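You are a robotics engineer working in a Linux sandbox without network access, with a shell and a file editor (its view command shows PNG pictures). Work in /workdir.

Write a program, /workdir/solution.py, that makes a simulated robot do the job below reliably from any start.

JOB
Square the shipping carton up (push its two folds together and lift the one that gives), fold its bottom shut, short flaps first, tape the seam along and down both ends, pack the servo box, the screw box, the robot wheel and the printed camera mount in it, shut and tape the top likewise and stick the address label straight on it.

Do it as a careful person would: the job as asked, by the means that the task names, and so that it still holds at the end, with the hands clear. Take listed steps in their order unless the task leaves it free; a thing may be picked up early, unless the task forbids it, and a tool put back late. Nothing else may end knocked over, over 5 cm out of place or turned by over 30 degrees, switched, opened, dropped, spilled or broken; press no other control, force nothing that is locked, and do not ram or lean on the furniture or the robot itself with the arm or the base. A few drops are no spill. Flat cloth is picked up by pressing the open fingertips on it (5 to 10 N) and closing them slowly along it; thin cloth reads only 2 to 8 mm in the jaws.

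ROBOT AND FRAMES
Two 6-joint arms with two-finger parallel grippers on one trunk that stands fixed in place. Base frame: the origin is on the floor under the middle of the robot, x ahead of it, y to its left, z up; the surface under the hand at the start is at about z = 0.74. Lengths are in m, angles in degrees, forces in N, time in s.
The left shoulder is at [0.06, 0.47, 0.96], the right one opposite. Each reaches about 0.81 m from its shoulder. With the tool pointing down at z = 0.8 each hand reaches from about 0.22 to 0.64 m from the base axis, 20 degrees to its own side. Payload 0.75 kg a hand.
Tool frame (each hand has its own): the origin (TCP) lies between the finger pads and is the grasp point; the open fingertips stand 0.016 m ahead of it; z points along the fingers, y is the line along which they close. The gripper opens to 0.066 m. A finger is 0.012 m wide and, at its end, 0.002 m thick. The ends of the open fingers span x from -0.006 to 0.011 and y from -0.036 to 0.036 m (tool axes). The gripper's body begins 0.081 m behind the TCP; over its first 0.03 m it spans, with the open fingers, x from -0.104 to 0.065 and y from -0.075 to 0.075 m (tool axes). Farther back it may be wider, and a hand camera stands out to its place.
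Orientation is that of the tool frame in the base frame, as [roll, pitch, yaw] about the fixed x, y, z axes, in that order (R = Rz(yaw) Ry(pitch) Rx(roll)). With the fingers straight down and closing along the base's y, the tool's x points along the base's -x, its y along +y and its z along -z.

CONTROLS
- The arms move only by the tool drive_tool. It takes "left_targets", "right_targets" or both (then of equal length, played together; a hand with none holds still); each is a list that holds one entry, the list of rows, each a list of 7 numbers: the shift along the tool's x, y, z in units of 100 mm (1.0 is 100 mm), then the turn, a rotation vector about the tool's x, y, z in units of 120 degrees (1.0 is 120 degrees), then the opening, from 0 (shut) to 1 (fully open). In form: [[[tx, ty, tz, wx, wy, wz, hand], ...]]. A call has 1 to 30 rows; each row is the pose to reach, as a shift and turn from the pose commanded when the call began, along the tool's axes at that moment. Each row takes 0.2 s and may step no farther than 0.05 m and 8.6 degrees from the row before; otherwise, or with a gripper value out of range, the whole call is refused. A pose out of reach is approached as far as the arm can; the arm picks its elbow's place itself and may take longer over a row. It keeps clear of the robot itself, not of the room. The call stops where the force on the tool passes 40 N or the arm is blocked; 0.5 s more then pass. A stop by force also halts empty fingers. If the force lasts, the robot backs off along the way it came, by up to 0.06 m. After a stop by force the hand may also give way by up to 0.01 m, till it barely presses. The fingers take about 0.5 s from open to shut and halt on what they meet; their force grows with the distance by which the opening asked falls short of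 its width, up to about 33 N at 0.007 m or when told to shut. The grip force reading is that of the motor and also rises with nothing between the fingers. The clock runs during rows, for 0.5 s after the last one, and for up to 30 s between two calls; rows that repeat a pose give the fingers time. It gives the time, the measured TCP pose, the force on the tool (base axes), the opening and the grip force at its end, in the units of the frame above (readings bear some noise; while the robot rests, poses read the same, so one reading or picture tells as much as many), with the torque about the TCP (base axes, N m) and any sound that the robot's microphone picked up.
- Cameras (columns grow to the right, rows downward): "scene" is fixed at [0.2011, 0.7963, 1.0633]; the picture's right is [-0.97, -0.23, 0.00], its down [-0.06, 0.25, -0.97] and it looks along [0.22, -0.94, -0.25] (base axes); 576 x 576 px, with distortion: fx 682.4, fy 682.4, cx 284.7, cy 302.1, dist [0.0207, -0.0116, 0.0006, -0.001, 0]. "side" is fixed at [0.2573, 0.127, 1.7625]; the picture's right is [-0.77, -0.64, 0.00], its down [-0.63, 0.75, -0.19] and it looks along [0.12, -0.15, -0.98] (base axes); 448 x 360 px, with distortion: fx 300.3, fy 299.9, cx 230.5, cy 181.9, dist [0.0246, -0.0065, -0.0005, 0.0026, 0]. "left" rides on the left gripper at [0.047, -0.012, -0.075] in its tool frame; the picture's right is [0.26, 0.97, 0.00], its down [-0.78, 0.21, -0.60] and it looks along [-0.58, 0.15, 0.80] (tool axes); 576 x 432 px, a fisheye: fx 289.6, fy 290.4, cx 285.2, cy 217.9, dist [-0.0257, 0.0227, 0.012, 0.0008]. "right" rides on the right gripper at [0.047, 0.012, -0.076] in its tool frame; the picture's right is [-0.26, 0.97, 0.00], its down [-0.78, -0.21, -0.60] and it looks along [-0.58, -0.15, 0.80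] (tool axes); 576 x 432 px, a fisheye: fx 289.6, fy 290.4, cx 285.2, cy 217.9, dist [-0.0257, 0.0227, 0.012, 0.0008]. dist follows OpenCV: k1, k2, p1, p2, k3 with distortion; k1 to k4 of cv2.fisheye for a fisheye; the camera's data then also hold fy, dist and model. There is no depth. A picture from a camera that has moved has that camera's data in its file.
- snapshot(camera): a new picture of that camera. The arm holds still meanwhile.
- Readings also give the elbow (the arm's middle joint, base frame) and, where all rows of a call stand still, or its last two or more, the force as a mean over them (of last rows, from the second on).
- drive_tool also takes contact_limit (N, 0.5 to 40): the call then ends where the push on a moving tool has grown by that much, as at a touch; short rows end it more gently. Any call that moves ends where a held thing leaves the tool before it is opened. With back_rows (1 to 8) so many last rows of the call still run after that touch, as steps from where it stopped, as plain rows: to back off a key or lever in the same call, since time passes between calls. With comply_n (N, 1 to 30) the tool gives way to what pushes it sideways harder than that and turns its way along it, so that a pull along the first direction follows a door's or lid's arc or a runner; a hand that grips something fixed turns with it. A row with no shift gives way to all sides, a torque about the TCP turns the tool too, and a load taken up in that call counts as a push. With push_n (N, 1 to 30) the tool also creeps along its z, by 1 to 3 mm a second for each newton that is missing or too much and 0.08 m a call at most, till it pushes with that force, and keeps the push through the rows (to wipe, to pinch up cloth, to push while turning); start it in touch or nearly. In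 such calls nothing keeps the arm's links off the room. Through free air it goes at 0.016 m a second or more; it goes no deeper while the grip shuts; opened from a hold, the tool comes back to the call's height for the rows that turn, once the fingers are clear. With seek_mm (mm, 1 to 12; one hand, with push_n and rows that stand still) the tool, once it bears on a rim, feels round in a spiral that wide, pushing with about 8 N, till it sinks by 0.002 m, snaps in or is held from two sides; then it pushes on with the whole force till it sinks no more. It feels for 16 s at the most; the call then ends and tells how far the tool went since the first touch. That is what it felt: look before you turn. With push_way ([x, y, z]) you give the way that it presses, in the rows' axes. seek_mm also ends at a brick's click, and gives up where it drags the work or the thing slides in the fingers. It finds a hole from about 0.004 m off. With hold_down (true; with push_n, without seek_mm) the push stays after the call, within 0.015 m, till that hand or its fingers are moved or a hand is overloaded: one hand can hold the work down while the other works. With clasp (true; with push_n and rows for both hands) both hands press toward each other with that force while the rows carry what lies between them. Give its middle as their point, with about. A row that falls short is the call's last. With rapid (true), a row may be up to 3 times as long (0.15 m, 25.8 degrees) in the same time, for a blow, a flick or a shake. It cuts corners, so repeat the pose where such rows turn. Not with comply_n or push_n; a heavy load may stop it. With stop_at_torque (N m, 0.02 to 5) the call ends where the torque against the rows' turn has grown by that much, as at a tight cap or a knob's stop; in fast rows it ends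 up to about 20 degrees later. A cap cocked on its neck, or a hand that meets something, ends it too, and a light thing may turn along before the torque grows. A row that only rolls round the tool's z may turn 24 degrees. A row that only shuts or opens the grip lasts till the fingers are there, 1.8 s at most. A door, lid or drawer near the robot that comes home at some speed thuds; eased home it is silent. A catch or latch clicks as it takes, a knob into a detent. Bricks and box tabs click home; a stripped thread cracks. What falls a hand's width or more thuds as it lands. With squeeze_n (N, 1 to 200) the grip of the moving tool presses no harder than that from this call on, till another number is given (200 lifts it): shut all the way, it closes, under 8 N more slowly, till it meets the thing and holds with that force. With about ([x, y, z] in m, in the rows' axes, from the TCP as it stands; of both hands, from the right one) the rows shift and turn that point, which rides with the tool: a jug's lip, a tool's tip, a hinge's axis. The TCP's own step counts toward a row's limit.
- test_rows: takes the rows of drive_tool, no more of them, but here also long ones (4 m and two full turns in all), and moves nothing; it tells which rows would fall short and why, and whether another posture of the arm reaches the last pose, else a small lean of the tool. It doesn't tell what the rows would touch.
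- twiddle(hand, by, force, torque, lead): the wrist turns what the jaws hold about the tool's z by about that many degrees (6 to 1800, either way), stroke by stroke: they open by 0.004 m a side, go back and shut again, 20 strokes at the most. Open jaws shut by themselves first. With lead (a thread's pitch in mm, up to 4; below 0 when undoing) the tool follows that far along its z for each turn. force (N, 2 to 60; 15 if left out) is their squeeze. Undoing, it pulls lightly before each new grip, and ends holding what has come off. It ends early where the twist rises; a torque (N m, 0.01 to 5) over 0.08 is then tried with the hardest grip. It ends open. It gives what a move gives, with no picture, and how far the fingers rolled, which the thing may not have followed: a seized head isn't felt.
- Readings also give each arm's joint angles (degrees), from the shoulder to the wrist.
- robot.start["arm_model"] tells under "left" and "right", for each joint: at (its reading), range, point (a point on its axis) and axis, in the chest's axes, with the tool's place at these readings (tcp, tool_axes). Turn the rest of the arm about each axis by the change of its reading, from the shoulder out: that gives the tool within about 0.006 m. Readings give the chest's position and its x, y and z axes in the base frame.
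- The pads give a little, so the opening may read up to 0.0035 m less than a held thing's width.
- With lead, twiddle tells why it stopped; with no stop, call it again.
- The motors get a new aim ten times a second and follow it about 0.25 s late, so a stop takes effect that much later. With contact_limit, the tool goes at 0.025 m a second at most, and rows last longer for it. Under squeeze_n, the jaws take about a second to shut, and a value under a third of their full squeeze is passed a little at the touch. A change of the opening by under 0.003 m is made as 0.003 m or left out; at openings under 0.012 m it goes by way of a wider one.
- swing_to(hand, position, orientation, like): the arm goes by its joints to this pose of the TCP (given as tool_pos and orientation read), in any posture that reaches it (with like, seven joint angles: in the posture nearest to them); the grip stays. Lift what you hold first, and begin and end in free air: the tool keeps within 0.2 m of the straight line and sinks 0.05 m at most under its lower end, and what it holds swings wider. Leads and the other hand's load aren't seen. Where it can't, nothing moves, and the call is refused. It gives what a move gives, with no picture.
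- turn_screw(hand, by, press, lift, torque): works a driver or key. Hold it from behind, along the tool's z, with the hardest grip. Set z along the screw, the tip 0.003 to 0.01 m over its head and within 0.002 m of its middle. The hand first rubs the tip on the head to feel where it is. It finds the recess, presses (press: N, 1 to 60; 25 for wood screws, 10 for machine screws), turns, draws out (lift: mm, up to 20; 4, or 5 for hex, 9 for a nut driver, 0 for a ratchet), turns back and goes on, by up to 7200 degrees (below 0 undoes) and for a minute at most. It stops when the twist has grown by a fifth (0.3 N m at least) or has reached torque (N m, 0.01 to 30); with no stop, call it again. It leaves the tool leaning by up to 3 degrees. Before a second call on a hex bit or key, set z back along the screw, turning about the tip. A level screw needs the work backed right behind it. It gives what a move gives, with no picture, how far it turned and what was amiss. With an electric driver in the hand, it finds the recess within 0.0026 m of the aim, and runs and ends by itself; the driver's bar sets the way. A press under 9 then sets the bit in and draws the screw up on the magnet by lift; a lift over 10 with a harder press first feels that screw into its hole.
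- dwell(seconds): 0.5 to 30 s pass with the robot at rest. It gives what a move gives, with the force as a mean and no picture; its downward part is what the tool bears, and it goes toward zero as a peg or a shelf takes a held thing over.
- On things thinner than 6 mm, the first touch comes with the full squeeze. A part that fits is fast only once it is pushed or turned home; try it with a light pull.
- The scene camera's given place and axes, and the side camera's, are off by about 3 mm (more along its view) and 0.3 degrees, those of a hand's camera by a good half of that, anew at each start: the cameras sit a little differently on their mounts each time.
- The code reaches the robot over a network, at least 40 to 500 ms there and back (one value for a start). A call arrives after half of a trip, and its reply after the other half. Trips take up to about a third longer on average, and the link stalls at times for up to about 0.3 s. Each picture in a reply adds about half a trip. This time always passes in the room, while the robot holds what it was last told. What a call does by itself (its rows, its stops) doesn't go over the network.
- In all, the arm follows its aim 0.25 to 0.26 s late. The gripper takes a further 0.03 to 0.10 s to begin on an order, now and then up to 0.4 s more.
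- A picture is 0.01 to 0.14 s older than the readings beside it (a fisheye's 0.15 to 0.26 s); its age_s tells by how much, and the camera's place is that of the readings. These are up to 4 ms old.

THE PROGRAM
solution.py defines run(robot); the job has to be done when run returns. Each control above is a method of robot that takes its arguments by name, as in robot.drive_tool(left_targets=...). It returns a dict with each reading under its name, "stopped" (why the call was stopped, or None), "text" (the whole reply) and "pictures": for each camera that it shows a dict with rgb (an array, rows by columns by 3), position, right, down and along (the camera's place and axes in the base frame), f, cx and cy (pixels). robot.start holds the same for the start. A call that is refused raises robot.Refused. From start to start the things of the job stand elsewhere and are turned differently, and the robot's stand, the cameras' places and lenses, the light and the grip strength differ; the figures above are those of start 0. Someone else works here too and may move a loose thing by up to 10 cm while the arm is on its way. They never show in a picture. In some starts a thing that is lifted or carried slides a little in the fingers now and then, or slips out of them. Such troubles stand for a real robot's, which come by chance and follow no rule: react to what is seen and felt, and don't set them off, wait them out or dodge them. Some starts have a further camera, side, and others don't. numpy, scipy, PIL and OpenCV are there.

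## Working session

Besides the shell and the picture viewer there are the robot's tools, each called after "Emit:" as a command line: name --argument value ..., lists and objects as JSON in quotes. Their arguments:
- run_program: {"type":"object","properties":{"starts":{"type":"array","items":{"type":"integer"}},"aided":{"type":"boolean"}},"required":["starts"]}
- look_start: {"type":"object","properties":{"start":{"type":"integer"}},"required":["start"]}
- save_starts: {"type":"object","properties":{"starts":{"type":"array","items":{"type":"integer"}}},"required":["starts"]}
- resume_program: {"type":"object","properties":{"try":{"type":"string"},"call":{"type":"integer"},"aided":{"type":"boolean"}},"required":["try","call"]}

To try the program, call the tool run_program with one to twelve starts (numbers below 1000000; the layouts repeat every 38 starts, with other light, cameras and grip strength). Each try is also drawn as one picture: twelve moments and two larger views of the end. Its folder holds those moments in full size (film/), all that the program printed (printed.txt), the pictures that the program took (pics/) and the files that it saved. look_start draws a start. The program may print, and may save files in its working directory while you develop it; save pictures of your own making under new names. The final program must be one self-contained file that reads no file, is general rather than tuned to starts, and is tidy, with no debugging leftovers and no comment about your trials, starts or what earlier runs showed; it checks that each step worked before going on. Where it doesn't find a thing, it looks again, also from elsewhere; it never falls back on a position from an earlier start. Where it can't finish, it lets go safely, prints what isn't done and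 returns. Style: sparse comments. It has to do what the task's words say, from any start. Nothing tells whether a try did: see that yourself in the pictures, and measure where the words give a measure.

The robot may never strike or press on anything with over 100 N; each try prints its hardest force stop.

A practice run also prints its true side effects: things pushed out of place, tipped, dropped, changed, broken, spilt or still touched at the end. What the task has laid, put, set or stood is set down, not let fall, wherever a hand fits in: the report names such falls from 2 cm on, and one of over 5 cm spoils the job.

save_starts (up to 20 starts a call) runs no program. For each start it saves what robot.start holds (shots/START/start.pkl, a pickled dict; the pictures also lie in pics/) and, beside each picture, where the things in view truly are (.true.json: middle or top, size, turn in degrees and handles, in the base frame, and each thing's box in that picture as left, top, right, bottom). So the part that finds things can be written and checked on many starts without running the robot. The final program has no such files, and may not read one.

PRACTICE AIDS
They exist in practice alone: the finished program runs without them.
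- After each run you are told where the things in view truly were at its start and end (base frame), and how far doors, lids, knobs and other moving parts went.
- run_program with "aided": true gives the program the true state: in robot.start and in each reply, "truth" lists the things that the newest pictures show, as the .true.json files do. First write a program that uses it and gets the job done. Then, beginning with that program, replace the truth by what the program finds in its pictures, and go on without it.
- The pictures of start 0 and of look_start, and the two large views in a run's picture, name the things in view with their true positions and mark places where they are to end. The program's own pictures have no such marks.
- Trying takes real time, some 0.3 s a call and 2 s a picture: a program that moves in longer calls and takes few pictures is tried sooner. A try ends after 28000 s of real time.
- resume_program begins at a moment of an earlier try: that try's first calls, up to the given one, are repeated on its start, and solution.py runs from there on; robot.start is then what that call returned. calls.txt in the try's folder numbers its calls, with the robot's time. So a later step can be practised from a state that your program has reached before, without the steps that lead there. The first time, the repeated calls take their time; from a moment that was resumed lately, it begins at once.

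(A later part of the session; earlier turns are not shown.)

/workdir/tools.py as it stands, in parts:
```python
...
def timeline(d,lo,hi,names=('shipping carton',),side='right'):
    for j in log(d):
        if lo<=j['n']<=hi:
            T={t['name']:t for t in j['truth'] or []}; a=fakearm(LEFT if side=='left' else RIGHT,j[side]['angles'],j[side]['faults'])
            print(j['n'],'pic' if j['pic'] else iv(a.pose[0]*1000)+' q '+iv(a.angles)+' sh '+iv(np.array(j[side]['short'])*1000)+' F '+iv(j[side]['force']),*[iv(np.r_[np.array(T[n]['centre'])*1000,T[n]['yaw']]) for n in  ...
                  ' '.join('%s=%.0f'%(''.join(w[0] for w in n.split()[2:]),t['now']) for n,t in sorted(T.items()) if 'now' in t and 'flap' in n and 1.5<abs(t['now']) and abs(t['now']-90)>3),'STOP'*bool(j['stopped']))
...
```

```bash
cd /workdir && python3 - <<'E'
from tools import *
timeline('runs/075_start41',163,176,names=('red tape gun',))
timeline('runs/075_start41',226,233,names=('red tape gun',))
E
```

```text
163 465,-453,1022 q 4,0,99,-3,66,6 sh 0,0,1 F -2,-1,-2 495,-438,932,-4  
164 464,-453,1021 q 4,0,99,-3,66,6 sh 2,0,1 F 8,0,-1 493,-439,930,-5  
165 462,-451,1020 q 4,0,99,-3,66,6 sh 3,-1,2 F 2,-1,-4 493,-509,790,-74  
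166 462,-451,1020 q 4,0,99,-3,66,6 sh 3,-1,2 F 1,-1,-4 492,-508,789,-74  
167 463,-451,1021 q 4,0,99,-3,66,6 sh 3,-1,1 F 2,0,-3 492,-508,789,-74  
168 462,-451,1020 q 4,0,99,-4,66,6 sh 1,0,1 F 9,-1,2 492,-508,789,-74  
169 462,-451,1020 q 4,0,99,-4,66,6 sh 1,0,1 F 5,-1,-1 492,-508,789,-74  
170 463,-450,1080 q 4,-1,88,-3,77,5 sh -1,-1,0 F 1,0,-5 492,-508,789,-74  
171 299,-359,1050 q 25,-21,113,-1,81,-3 sh 1,-1,0 F 5,2,1  
172 299,-359,1050 q 25,-21,113,-1,81,-3 sh 1,-1,0 F 4,2,0  
173 359,-220,1059 q 36,13,74,7,102,34 sh 1,0,1 F -8,-5,-5 ftf=2 
174 pic ftf=2 
175 420,-320,1055 q 35,15,76,-25,103,118 sh 0,0,1 F 1,1,4 492,-508,789,-74 ftf=2 
176 pic 492,-508,789,-74 ftf=2 
226 459,-542,1019 q -18,12,84,15,89,-22 sh 1,0,2 F 0,-1,-1 474,-499,937,85  
227 460,-539,1018 q -18,12,84,16,88,-22 sh 0,-3,3 F 3,-1,3 477,-474,901,88  
228 460,-539,1018 q -18,12,84,16,88,-22 sh 0,-3,3 F 2,-1,3 477,-474,901,88  
229 460,-539,1018 q -18,12,84,16,88,-22 sh 0,-3,3 F 3,-1,3 477,-474,901,88  
230 460,-539,1018 q -18,12,84,16,88,-22 sh 0,-3,4 F 3,0,3 477,-474,901,88  
231 460,-538,1018 q -18,12,84,16,88,-22 sh 0,-3,4 F 2,1,2 477,-474,901,89  
232 460,-535,1017 q -17,12,84,16,88,-22 sh 0,-3,1 F 2,-1,5 478,-472,901,90  
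233 460,-535,1017 q -17,12,84,16,88,-22 sh 0,-3,1 F 2,0,3 478,-472,901,90  
```

```bash
cd /workdir && ls && wc -l src/*.py
```

```text
__pycache__
armfit.py
b.sh
boxes.pkl
calib.py
calib2.py
calib3.py
calib4.py
chk.py
ck.py
col.py
dims.py
ed.py
exp
faults.pkl
g1.py
g2.py
lay.py
lay2.py
layouts.pkl
mk.sh
old
pics
runs
s.sh
sag.py
sag2.py
shots
sm.py
solution.py
src
src_071
start0
stiff.py
t1.py
t10.py
t11.py
t12.py
t13.py
t14.py
t15.py
t16.py
t17.py
t18.py
t19.py
t2.py
t20.py
t21.py
t3.py
t4.py
t5.py
t6.py
t7.py
t8.py
t9.py
tab.py
tools.py
uplay.py
v
   243 src/bot.py
   106 src/cam.py
   100 src/dbg.py
   143 src/job1.py
   238 src/job2.py
   103 src/job3.py
   113 src/job4.py
   187 src/job5.py
   138 src/job6.py
   128 src/job7.py
   167 src/kin.py
    24 src/main.py
   120 src/main_dev.py
    79 src/plan.py
    36 src/room.py
   127 src/scene.py
   193 src/see.py
    85 src/shapes.py
  2330 total
```

```bash
cd /workdir && cat src/job5.py
```

```text
    def straddle(self, height=0.0, push=FREE):
        """The open left hand with a finger on each long flap."""
        top, u, w = self.rim()
        return (*by_tip(top - 0.062 * u + (height + 0.008) * Z, pointing(self.box[2], 50)), OPEN, push)

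    def hold_shut(self):
        arm = self.left
        self.bot.travel({arm: [self.straddle(0.08), self.straddle()]}, self.height, OPEN)
        self.bot.move({arm: [self.straddle(0.055)]})
        self.bot.settle(arm)
        self.bot.move({arm: [self.straddle(0.03, -4 * Z), self.straddle(0.01, -12 * Z), self.straddle(0, -16 * Z)]}, step=0.01, insist=2)

    def gun_arc(self, place, rises):
        """The right hand on the handle while the gun leans by so many degrees on its nose."""
        centre, axes = gun_frame(*place)
        spots = [centre + axes @ GUN_GRIP + 0.23 * ((1 - cos(rise)) * axes[:, 0] / 2 + sin(rise) * Z) for rise in rises]
        arcs = ([(p, pointing(place[2], dip) @ turn(Z, 180 * (axes[2, 2] < 0))) for p in spots] for dip in (75, 90, 105))
        return max(arcs, key=lambda arc: min(self.right.ease(arc), 3))

    def lift_gun(self, place):
        """Lifts the gun by the end of its handle and lets it swing into line with the hand; False if the grip misses."""
        arm = self.right
        pose, *arc = self.gun_arc(place, (0, 15, 30, 45, 60, 75))
        self.bot.move({arm: [(*hover(pose, 0.05), 0.05)]})
        self.bot.settle(arm)
        if not self.descend(arm, pose):
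            return False
        self.bot.grip(arm, 0, squeeze_n=200)
        if not 0.012 < arm.gap < 0.028:
            self.release(arm, pose, OPEN)
            return False
        self.astray = True
        arm.carry(arm.gap)
        hanging = arc[-1][0] + 0.04 * Z, frame(-Z, y=pose[1][:, 1])
        self.bot.move({arm: [(*point, None, 2 * Z) for point in arc] + [moved(arc[-1], 0.04 * Z), hanging]}, step=0.025, insist=1)
        for squeeze in (20, 12, 8, 200):
            self.bot.grip(arm, 0, squeeze_n=squeeze)
        arm.carry(arm.gap, pose, ROLLER, 3.0)
        self.bot.move({arm: [(None, None, None, FREE)]})
        return True

    def take_gun(self):
        arm = self.right
        for _ in range(4):
            (pose,) = self.gun_arc(self.gun, [0])
            self.bot.travel({arm: [moved(hover(pose, 0.16), 0.04 * heading(self.gun[2])), pose]}, self.height, OPEN)
            before, found = self.gun, find_gun([self.bot.look(arm)], around(self.gun, 0.14))
            if found is None:
                found = find_gun(self.views(zip(OVER_GUN), [arm]))
            self.gun = before if found is None else found
            if found is not None and norm((found - before) * (1, 1, 0.002)) < 0.04 and self.lift_gun(found):
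                return
        raise Failed('the tape gun could not be taken')

    def lay_gun(self):
        arm = self.right
        arc = self.gun_arc(self.gun, (80, 68, 56, 44, 32, 20, 10, 4, 0))
        self.bot.travel({arm: [moved(arc[0], 0.03 * Z)] + arc}, 1.06)
        arm.carry(arm.width)
        self.bot.move({arm: arc}, step=0.02, insist=1)
        self.release(arm, arc[-1], 0.03)
        self.astray = False

    def topple(self, place):
        """Pushes the gun from its edge onto a side, where there is room onto its plate."""
        arm, (centre, axes), plans = self.right, gun_frame(*place), []
        spot = flat(centre + axes @ REEL) + (TABLE + 0.085) * Z
        azimuth = bearing(spot - shoulder(RIGHT))
        for side, dip in itertools.product((-1, 1), (85, 70, 55)):
            way = side * axes[:, 2]
            path = [edge_on(spot + k * way + up * Z, azimuth, dip, azimuth + 90) for k, up in ((-0.065, 0.06), (-0.065, 0), (0.03, 0), (0.03, 0.08))]
            room = clearance(footprint(*(centre + 0.08 * way)[:2], place[2], 0.3, 0.1), [self.body()])
            plans.append((min(self.grade(arm, path, 0, [self.body()]), room / 0.01, 0.6) - 0.1 * side, path))
        path = max(plans, key=lambda plan: plan[0])[1]
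        self.bot.travel({arm: path}, self.height, 0)
        self.bot.move({arm: path[1:]}, step=0.012)

    def retrieve_gun(self):
        """Finds the gun where it fell and lays it back where it was taken."""
        self.rest(self.left)
        for _ in range(5):
            place = find_fallen(self.views(zip(OVER_GUN), [self.right]))
            if place is None:
                break
            place[2] = self.gun[2] + wrap(place[2] - self.gun[2])
            if place[3] % 180:
                self.topple(place)
            elif place[3] == 0 and norm((place[:3] - self.gun) * (1, 1, 0.002)) < 0.035:
                self.gun, self.astray = place[:3], False
                return
            else:
                arc = self.gun_arc(place, (0, 45, 75))
                self.bot.travel({self.right: [hover(arc[0])] + arc}, self.height, OPEN)
                if self.lift_gun(place):
                    return self.lay_gun()
        raise Failed('the tape gun could not be picked up again')

    def rolling(self, along, height, lean, play=0.0, push=FREE):
        """The right hand with the gun's roller at a place by the seam; play is how far its nose has yielded upwards in the grip."""
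        top, u, w = self.rim()
        nose = self.right.nose + play * Y
        R = frame(slant(-u, lean), x=-w) @ spun(np.cross(unit(nose), unit(ROLLER)))
        return top + along * u + (height + 0.003) * Z - R @ nose, R, 0, push

    def see_roller(self, along=None):
        """Finds with the left camera how far the gun has swung aside; along is where its roller bears on the seam."""
        arm, (top, u, w), shot = self.right, self.rim(), self.bot.look(self.left)
        p, R = arm.pose
        centre = p + R @ arm.nose
        if along is not None:
            centre = top + along * u + 0.015 * Z + (centre - top) @ w * w
        up, k = unit(np.cross(centre - shot.eye, w)), np.arange(-90, 91) / 1000
        tape = shot.at(shot.colour('tape'), shot.project(centre + k[:, None, None] * w + k[95:125, None] * up))
        bands = np.convolve(tape.mean(1), np.ones(55), 'same') / 48
        if bands.max() > 0.4:
            arm.nose = arm.nose + X * k[bands > bands.max() - 0.02].mean() / (R[:, 0] @ w)
        return bands.max() > 0.4

    def tape(self):
        """Tapes from the middle of the seam to its right end and down the wall, and cuts."""
        def roll(*where, step=0.012):
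            self.bot.move({self.left: [self.straddle(0, hold)], arm: [moved(self.rolling(*where), aside * w)]}, step=step, insist=1)
            heard.append(self.bot.heard)

        def steer():
            return np.clip(aside + 0.7 * (arm.short @ w - aside), -0.02, 0.02)

        arm, (top, u, w), hold, aside, heard = self.right, self.rim(), -16 * Z, 0.0, []
        self.bot.travel({arm: [self.rolling(0.02, 0.07, 42), self.rolling(0, 0, 33, 0.034), self.rolling(0.122, -0.04, 4)]}, 1.15)
        for height in (0.04, 0.026):
            if not self.see_roller():
                raise Failed('the tape gun is not to be seen')
            roll(-0.024, height, 40, step=0.03)
            self.bot.settle(arm)
        self.see_roller()
        roll(-0.024, 0.012, 40)
        for along, lean in ((-0.022, 34), (-0.008, 34), (0.01, 35), (0.03, 35), (0.05, 34), (0.07, 29), (0.086, 21), (0.098, 12)):
            roll(along, 0.012, lean, 0.034, 1.5 * u - 4.5 * Z)
            self.see_roller(along)
            aside = steer()
        hold = hold + 4 * u
        roll(0.108, 0.012, 5, 0, 2 * u)
        for out, low in ((0.128, -0.014), (0.136, -0.022)):
            roll(out, 0.01, 4, 0, 2 * u)
            wall, aside = 0.12, steer()
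            roll(out + max(0, arm.short @ u), low, 3)
            for height in np.linspace(low, -0.039, 4):
                roll(wall, height, 3, 0, -6.5 * u)
                wall, aside = np.clip(wall - arm.short @ u, 0.106, 0.13), steer()
            if arm.short[2] > -0.006:
                break
        aside = 0.0
        roll(0.138, -0.045, 8, -0.02)
        roll(0.14, -0.038, 50, -0.02, step=0.03)
        self.bot.settle(arm)
        for out, lean, force in ((0.008, 51, 0), (0.002, 52, 4), (0, 53, 6), (0, 56, 6), (-0.003, 52, 8), (-0.003, 48, 8), (-0.005, 55, 9), (-0.005, 60, 9)):
            roll(wall + out, -0.038, lean, -0.02, -force * u)
            if 'snap' in heard[-1]:
                break
        roll(0.16, -0.025, 54, -0.02, step=0.02)
        self.bot.move({self.left: [self.straddle(), self.straddle(0.08)]}, step=0.02, insist=1)

    def see_tape(self):
        """Whether the left and the right half of the seam are taped, each with its tail down the wall."""
        shots = self.see_box(self.flaps(90, 90, 90, 90), self.flaps(53, 90, 53, 90))
        if min(self.box[4::2]) < 72:
            return False, False
        top, u, w = self.rim()
        self.bot.travel({arm: [(top - 0.09 * way - 0.17 * slant(way, 38), pointing(bearing(way), 52))]
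                         for arm, way in ((self.left, u), (self.right, -u))}, self.height, OPEN)
        shots += [self.bot.look(arm) for arm in self.arms]
        return [least_tape(shots, top + 0.003 * Z, end * u, w) > 0.12 for end in (-1, 1)]

    def seal(self):
        """Tapes one half of the seam, turns the carton round and tapes the other."""
        for attempt in range(6):
            left, right = self.see_tape() if attempt or min(self.box[4::2]) > 72 else (False, False)
            if left and right:
                self.taped = True
                return
            self.turn_box(-93, right)
            self.hold_shut()
            self.take_gun()
            self.tape()
            self.lay_gun()
        raise Failed('the seam could not be taped')
```

```bash
cd /workdir && cat src/bot.py src/plan.py src/shapes.py
```

```text
# -------------------------------------------------------------------- arms

YIELD = vec(0.65, 0.121, 0.095, 0.35, 0.3, 1.0)
DRAG, DRAG_PER_TORQUE = vec(0.13, 0.17, 0.46, 0.17, 0.2, 0.25), vec(0, 0.07, 0, 0.3, 0, 0)
FAULTS = np.r_[1.2, 0.3, 0.3, 3.0, 2.0, 3.0, [0.002] * 3, [0.003] * 3, [0.005] * 3]
OPEN, TIP = 0.066, 0.016
FREE = np.zeros(3)


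def between(a, b, t):
    return (a[0] + (b[0] - a[0]) * t, a[1] @ spun(rotvec(a[1].T @ b[1]) * t), *(u + (v - u) * t for u, v in zip(a[2:], b[2:])))


class Arm:
    """One arm in true coordinates: it allows for its joints' offsets, sag and friction."""

    def __init__(self, side, reply):
        self.side, self.name = side, 'left' if side == LEFT else 'right'
        self.faults, self.way = 0 * FAULTS, np.zeros(6)
        self.white = self.fingers = None
        self.carry()
        self.read(reply)
        self.opening = self.gap
        self.rest()

    def carry(self, width=0.0, origin=None, nose=FREE, weight=0.0):
        self.width, self.origin, self.nose, self.weight = width, origin, nose, weight

    def read(self, reply):
        R = Rot.from_euler('xyz', reply[self.name + '_orientation'], degrees=True).as_matrix()
        self.reading = vec(*reply[self.name + '_tool_pos']), R
        rough = np.delete(vec(*reply[self.name + '_joint angles']), 2)
        fine = follow(self.side, rough, *self.reading)
        self.angles = fine if fine is not None and np.abs(fine - rough).max() < 0.3 else rough
        self.gap, self.force = reply[self.name + '_finger_gap'], vec(*reply[self.name + '_ft_force'])

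    def rest(self):
        self.sent, self.goal, self.aim = self.reading, self.pose, self.q
        self.trim, self.push = np.zeros(6), FREE

    def recalibrate(self, faults):
        self.aim, self.faults = self.aim + (faults - self.faults)[:6], faults
        self.goal = self.posed(self.aim)

    def posed(self, q):
        p, R = forward(self.side, q)
        return p + self.faults[12:], R

    def solve(self, q, p, R):
        return follow(self.side, q, p - self.faults[12:], R)

    @property
    def q(self):
        return self.angles + self.faults[:6]

    @property
    def pose(self):
        return self.posed(self.q)

    @property
    def short(self):
        return self.goal[0] - self.pose[0]

    def command(self, p, R, push):
        """What to send so that the tool comes to a pose and pushes there with a force."""
        q = self.solve(self.aim, p, R)
        if q is None or margin(q) < -2:
            raise Failed('the %s hand cannot reach %s' % (self.name, np.round(p, 2)))
        self.way = np.clip(self.way + (q - self.aim) / 0.15, -1, 1)
        self.trim = self.trim * math.exp(-norm(q - self.aim) / 150)
        self.aim, self.goal, self.push = q, (p, R), push
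        load = torques(self.side, q, [(push, self.nose), (self.weight * Z, self.nose / 2)])
        q = q - self.faults[:6] + YIELD * load + self.way * (DRAG + DRAG_PER_TORQUE * np.abs(load)) + self.trim
        q[2] = max(q[2], 13)
        return forward(self.side, q)

    def correct(self, gain=1.0, most=6.0):
        error = self.aim - self.q
        error[np.abs(error) < 0.1] = 0
        self.way = np.where(error * self.way < 0, np.sign(error), self.way)
        self.trim = np.clip(self.trim + gain * error, -most, most)

    def postures(self, poses):
        return postures(self.side, [(pose[0] - self.faults[12:], pose[1]) for pose in poses])

    def ease(self, poses):
        return max((least for _, least in self.postures(poses)), default=-np.inf)


class Robot:
    def __init__(self, robot):
        self.api = robot
        self.left, self.right = self.arms = Arm(LEFT, robot.start), Arm(RIGHT, robot.start)
        self.heard = ''

    def take(self, reply):
        for arm in self.arms:
            arm.read(reply)
        self.heard += ' '.join(line for line in reply['text'].split('\n') if line.startswith('heard')) + ' '
        return reply

    def move(self, ways, step=0.04, spin=7.0, insist=0, **options):
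        """Takes each arm through its waypoints (place, axes, opening, push); None keeps a value. False if stopped."""
        now = {arm: (*arm.goal, arm.opening, arm.push) for arm in ways}
        rows = []
        for k in range(max(map(len, ways.values()))):
            then = {}
            for arm, way in ways.items():
                point = (tuple(way[min(k, len(way) - 1)]) + (None,) * 4)[:4]
                then[arm] = tuple(old if new is None else new for old, new in zip(now[arm], point))
            n = math.ceil(max(max(norm(then[arm][0] - now[arm][0]) / step, angle_between(then[arm][1], now[arm][1]) / spin,
                                  norm(then[arm][3] - now[arm][3]) / 4, 0.5) for arm in ways) - 1e-6)
            rows += [{arm: between(now[arm], then[arm], (i + 1) / n) for arm in ways} for i in range(n)]
            now = then
        self.heard = ''
        for _ in range(insist + 1):
            kept = {arm: dict(vars(arm)) for arm in ways}
            try:
                orders = [{arm: (*arm.command(p, R, push), gap) for arm, (p, R, gap, push) in row.items()} for row in rows]
            except Failed:
                for arm in ways:
                    vars(arm).update(kept[arm])
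                raise
            rows = rows[self.play(orders, **options):]
            if not rows:
                return True
        return False

    def play(self, orders, **options):
        """Sends the orders in steps that the controls accept; gives how many of them were carried out."""
        last = {arm: (*arm.sent, arm.opening) for arm in self.arms}
        steps = []
        for k, order in enumerate(orders):
            order = {**last, **order}
            n = math.ceil(max(max(norm(order[arm][0] - last[arm][0]) / 0.0495, angle_between(order[arm][1], last[arm][1]) / 8.5, 1)
                              for arm in last))
            steps += [(k, {arm: between(last[arm], order[arm], (i + 1) / n) for arm in last}) for i in range(n)]
            last = order
        size = math.ceil(len(steps) / math.ceil(len(steps) / 30))
        for i in range(0, len(steps), size):
            part, targets = steps[i:i + size], {}
            for arm in last:
                p0, R0 = arm.sent
                targets[arm.name + '_targets'] = [[
                    [*map(float, R0.T @ (p - p0) * 10), *map(float, np.degrees(rotvec(R0.T @ R)) / 120), float(np.clip(gap / OPEN, 0, 1))]
                    for p, R, gap in (row[arm] for _, row in part)]]
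            reply = self.take(self.api.drive_tool(**targets, **options))
            row = re.search(r'stopped in row (\d+)', reply['text'])
            k, reached = part[min(int(row[1]), len(part)) - 1 if row else -1]
            for arm in last:
                *arm.sent, arm.opening = reached[arm]
            if not self.went(reply):
                return k
        return len(orders)

    def went(self, reply):
        """Whether a move ran to its end. A lost load is a failure."""
        halted = [arm for arm in self.arms if reply['stopped'] or arm.name + ' hand out of reach' in reply['text']]
        for arm in halted:
            arm.rest()
        for arm in self.arms:
            if arm.width and (arm.gap < arm.width - 0.008 or arm.name + ' hand): the held thing left' in (reply['stopped'] or '')):
                arm.carry()
                raise Failed('something slipped out of the %s hand' % arm.name)
        return not halted

    def settle(self, *arms, within=0.002, tries=2):
        for _ in range(tries):
            off = [arm for arm in arms if norm(arm.short) > within]
            if off:
                for arm in off:
                    arm.correct()
                self.move({arm: [()] for arm in off})

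    def grip(self, arm, opening, **options):
        return self.move({arm: [(None, None, opening)] * 2}, **options)

    def wait(self, seconds):
        self.take(self.api.dwell(seconds=seconds))

    def swing(self, arm, q):
        kept = dict(vars(arm))
        arm.aim, arm.trim = q, np.zeros(6)
        p, R = arm.command(*arm.posed(q), FREE)
        try:
            reply = self.take(self.api.swing_to(hand=arm.name, position=p.tolist(), like=np.insert(q, 2, 0).tolist(),
                                                orientation=Rot.from_matrix(R).as_euler('xyz', degrees=True).tolist()))
        except self.api.Refused:
            vars(arm).update(kept)
            return False
        arm.sent = p, R
        return self.went(reply)

    def route(self, arm, path, height, opening):
        """Waypoints to the start of a path in a posture that suits it; where only a swing gets there, the arm swings now."""
        p, R = path[0][:2]
        first, last = (highest(arm, *pose, height) for pose in (arm.goal, (p, R)))
        for q, least in sorted(arm.postures(path), key=lambda k: -min(k[1], 14) - k[1] / 100 - 4 * (k[0][4] * arm.aim[4] > 0)):
            if least < -5:
                break
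            q0, q1, start, end = arm.solve(arm.aim, *first), arm.solve(q, *last), first[0], last[0]
            shares = np.linspace(0, 1, math.ceil(max(norm(end - start) / 0.04, np.abs(q1 - q0).max() / 7, 1)) + 1)[1:]
            bowed = [(*arm.posed(q0 + (q1 - q0) * t), opening) for t in shares]
            straight = [(start + (end - start) * t, pose[1], opening) for t, pose in zip(shares, bowed)]
            for way in (straight, bowed):
                if joins(arm, [first] + way, q1) and min(pose[0][2] for pose in way) > min(start[2], end[2]) - 0.02:
                    return [first] + way + [(p, R, opening)]
            self.move({arm: [first]})
            if self.swing(arm, q1):
                return [(p, R, opening)]
        raise Failed('the %s hand cannot reach %s' % (arm.name, np.round(p, 2)))

    def travel(self, paths, height, opening=None):
        """Brings each arm to the start of its path by way of a safe height."""
        ways = {arm: self.route(arm, path, height, opening) for arm, path in paths.items()}
        longest = max(map(len, ways.values()))
        ways = {arm: way[:-1] + (way[-2:-1] or [()]) * (longest - len(way)) + way[-1:] for arm, way in ways.items()}
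        if not self.move(ways, step=0.045, spin=8) and any(norm(arm.pose[0] - path[0][0]) > 0.012 for arm, path in paths.items()):
            raise Failed('something is in the way of the hands')

    def look(self, arm):
        shot = Shot(self.api.snapshot(camera=arm.name)['pictures'][arm.name], arm.white, arm)
        shot.fingers = arm.fingers if arm.gap > 0.06 else None
        return shot


def highest(arm, p, R, height):
    """The pose over p, up to a height and leaning as little as may be, that the arm still reaches."""
    axis = np.cross(p - shoulder(arm.side), Z)
    poses = ((vec(p[0], p[1], z), turn(axis, lean) @ R) for z in np.arange(height, p[2], -0.02) for lean in range(0, 41, 8))
    least = min(arm.ease([(p, R)]) - 1, 4)
    return next((pose for pose in poses if arm.ease([(p, R), pose]) > least), (p, R))


def joins(arm, way, end):
    q = arm.aim
    for pose in way:
        q = arm.solve(q, *pose[:2])
        if q is None or margin(q) < 2 or abs(q[4]) < 8:
            return False
    return np.abs(q - end).max() < 20


# ----------------------------------------------------------------- planning

def grasps(name):
    """Turn against the item, dip and width of each grip on two opposite sides."""
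    colour, size = ITEMS[name]
    turns = range(0, 360, 30) if colour == 'orange' else (90, 270) if colour == 'yellow' else (0, 180, 90, 270)
    return [(k, dip, size[0] if k % 180 else size[1]) for k in turns for dip in (90, 78, 66, 54, 42, 102, 114)
            if size[0] < 0.06 or k % 180 == 0]


def holding(place, grasp):
    return vec(place[0], place[1], TABLE + 0.021), pointing(place[2] + grasp[0], grasp[1])


def hover(pose, by=0.1):
    return pose[0] + by * unit(Z - pose[1][:, 2]), pose[1]


def moved(pose, by):
    return (pose[0] + by, *pose[1:])


def edge_on(tip, azimuth, dip, across=None):
    """Shut fingers with the flat of their tip ahead, the camera towards the robot."""
    return by_tip(tip, frame(slant(heading(azimuth), dip), x=heading(wrap(azimuth + 90, 180) + 180 if across is None else across)))


def by_pad(spot, azimuth, dip, gap):
    """Open fingers, one over the other, with the end of the lower one's pad at a spot."""
    p, R = edge_on(spot, azimuth, dip)
    return p + R[:, 1] * np.sign(R[2, 1]) * gap / 2, R, gap


def near_fold(place, skew, dip=55, raised=0.0):
    """The left hand at the fold that stays down; raised turns that fold up about the front wall's other end."""
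    tip = vec(place[0], place[1], TABLE + 0.001) + heading(place[2]) * (LONG / 2 - 0.003 - LONG * cos(raised)) + Z * LONG * sin(raised)
    return edge_on(tip, place[2] + skew, 55 + (dip - 55) * raised / 50)


def far_fold(place, square):
    """The right hand with the edge of its tip in the fold that rises."""
    tip = vec(place[0], place[1], TABLE + 0.0077) + heading(place[2]) * (LONG / 2 + 0.003 + WIDE * cos(square))
    return edge_on(tip + Z * (WIDE - 0.017) * sin(square), place[2] + 180, 70)


def stand_path(start, end, depth, along, dip):
    """The left hand on the upper flap while the tube turns from its front wall onto the end that is depth from its middle."""
    path = []
    for t in np.linspace(0, 1, 10):
        x, y, yaw = start[:3] + (end - start[:3]) * t
        u, tip = heading(yaw), 90 * t
        centre = vec(x, y, TABLE + 0.0785 * cos(tip) + depth * sin(tip))
        path.append((centre + turn(u, 90 - tip) @ (along * u + 0.0769 * heading(yaw + 90) + 0.115 * Z),
                     turn(u, min(90 - tip, 72)) @ pointing(yaw, dip)))
    return path


def standing_up(arm, start, end, depth):
    return max((stand_path(start, end, depth, *grip) for grip in ((-0.04, 50), (-0.055, 50), (-0.055, 42), (-0.055, 57), (-0.06, 35))),
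               key=lambda path: min(arm.ease(path), 14))


def pressing(side, places, spot, dip):
    """An open hand on one spot of the flat carton at each of its places."""
    tips = [vec(x, y, TABLE + 0.009) + turn(Z, yaw) @ vec(*spot, 0) for x, y, yaw in places]
    azimuth = bearing(tips[0] + tips[-1] - 2 * shoulder(side)) - (places[0][2] + places[-1][2]) / 2
    return [by_tip(tip, pointing(azimuth + place[2], dip)) for tip, place in zip(tips, places)]


def on_label(end, yaw, dip, skew):
    """The left hand on the faces of the label's end, which slopes down by dip."""
    R = turn(heading(yaw + 90), dip) @ frame(heading(yaw + skew), x=heading(yaw + skew - 90))
    return by_tip(end + 0.013 * slant(heading(yaw), dip), R)


SLOTS = {'servo box': (-0.03, 1), 'screw box': (-0.025, -1), 'robot wheel': (0.045, -1), 'camera mount': (0.035, 1)}
ROUND_ABOUT = 'robot wheel', 'camera mount'


# -------------------------------------------------------------- the things

LONG, WIDE, TALL, FLAP, CARD = 0.21, 0.15, 0.101, 0.0755, 0.0035
ITEMS = {'servo box': ('blue', vec(0.068, 0.046, 0.028)), 'screw box': ('green', vec(0.056, 0.040, 0.032)),
         'robot wheel': ('orange', vec(0.053, 0.053, 0.022)), 'camera mount': ('yellow', vec(0.048, 0.036, 0.035))}
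LABEL, LABEL_Z, LABEL_ASIDE = vec(0.114, 0.076), 0.815, 0.032
GUN_Z = TABLE + 0.029
ON_FLAPS, ON_BOTTOM = 0.126, 0.054
HANDLE, REEL, GUN_GRIP = vec(-0.0915, -0.018, 0), vec(0.036, 0.01, 0), vec(-0.085, -0.018, 0)
ROLLER = vec(0, -0.032, 0.233)


def carton(origin, axes, square=90.0, near=(0, 0, 0, 0), far=(0, 0, 0, 0)):
    """Walls, then the flaps at +z (near) and at -z (far), each in the order -y, +x, +y, -x; z runs through the tube."""
    slope = heading(square)
    corner = -(LONG * X + WIDE * slope) / 2
    walls, flaps = [], {1: [], -1: []}
    for i, (way, length) in enumerate(((X, LONG), (slope, WIDE), (-X, LONG), (-slope, WIDE))):
        out = vec(way[1], -way[0], 0)
        high = TALL / 2 - 0.004 * (i % 2)
        lap = CARD * sin(square)
        walls.append([corner + CARD * out - lap * way - high * Z, (length + 2 * lap) * way, 2 * high * Z])
        for end, angles in ((1, near), (-1, far)):
            c, s = cos(angles[i]), sin(angles[i])
            flaps[end].append([corner + CARD * 0.75 * (out * c + end * Z * s) + 0.002 * way + end * high * Z,
                               (length - 0.004) * way, FLAP * (end * Z * c - out * s)])
        corner = corner + length * way
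    faces = np.array(walls + flaps[1] + flaps[-1]) @ axes.T
    faces[:, 0] += origin
    return faces


def lying(x, y, yaw, square=2.0, far=0):
    """The tube on its front wall, whose middle is at x, y."""
    u = heading(yaw)
    centre = vec(x, y, TABLE + CARD) + WIDE / 2 * (u * cos(square) + Z * sin(square))
    return 'card', carton(centre, np.column_stack([u, Z, np.cross(u, Z)]), square, far=[far] * 4)


def standing(depth, x, y, yaw, square, *flaps):
    """The tube on end, with its middle at a depth over the table."""
    return 'card', carton(vec(x, y, TABLE + depth), turn(Z, yaw), square, flaps, [90 * (depth < ON_FLAPS)] * 4)


def item(name, x, y, yaw):
    colour, size = ITEMS[name]
    axes = turn(Z, yaw)
    if colour != 'yellow':
        return colour, block(vec(x, y, TABLE + size[2] / 2), axes, size)
    u, w = axes.T[:2] * size[:2, None]
    corner = vec(x, y, TABLE + 0.002) - (u + w) / 2
    return colour, np.array([[corner, u, w]] + [[corner + k * u + 0.2 * w, 0.6 * w, 0.03 * Z] for k in (0, 1)])


def label(x, y, yaw, z=LABEL_Z):
    u, w = turn(Z, yaw).T[:2] * LABEL[:, None]
    return 'pale', np.array([[vec(x, y, z) - (u + w) / 2, u, w]])


def held_label(x, y, yaw, z):
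    """The label drooping from its pinched end, whose middle is at x, y, z."""
    across = LABEL[1] * heading(yaw + 90)
    corner, faces = vec(x, y, z) - across / 2, []
    for dip in (22, 33, 37):
        faces.append([corner, LABEL[0] / 3 * slant(heading(yaw), dip), across])
        corner = corner + faces[-1][1]
    return 'pale', np.array(faces)


def gun_frame(x, y, yaw, roll=0):
    """The gun's middle and axes when it rests on a side or, rolled by a quarter turn, on an edge."""
    pitch, height = {-90: (21, 0.049), 90: (6.5, 0.046)}.get(roll, (0, 0.029))
    return vec(x, y, TABLE + height), turn(Z, yaw) @ turn(Y, -pitch) @ turn(X, roll)


def handle(*place):
    centre, axes = gun_frame(*place)
    return 'red', block(centre + axes @ HANDLE, axes, (0.123, 0.02, 0.033))


def reel(*place):
    centre, axes = gun_frame(*place)
    return 'tape', np.concatenate([block(centre + axes @ REEL, axes @ turn(Z, k), (0.103, 0.028, 0.048)) for k in range(0, 180, 30)])
```

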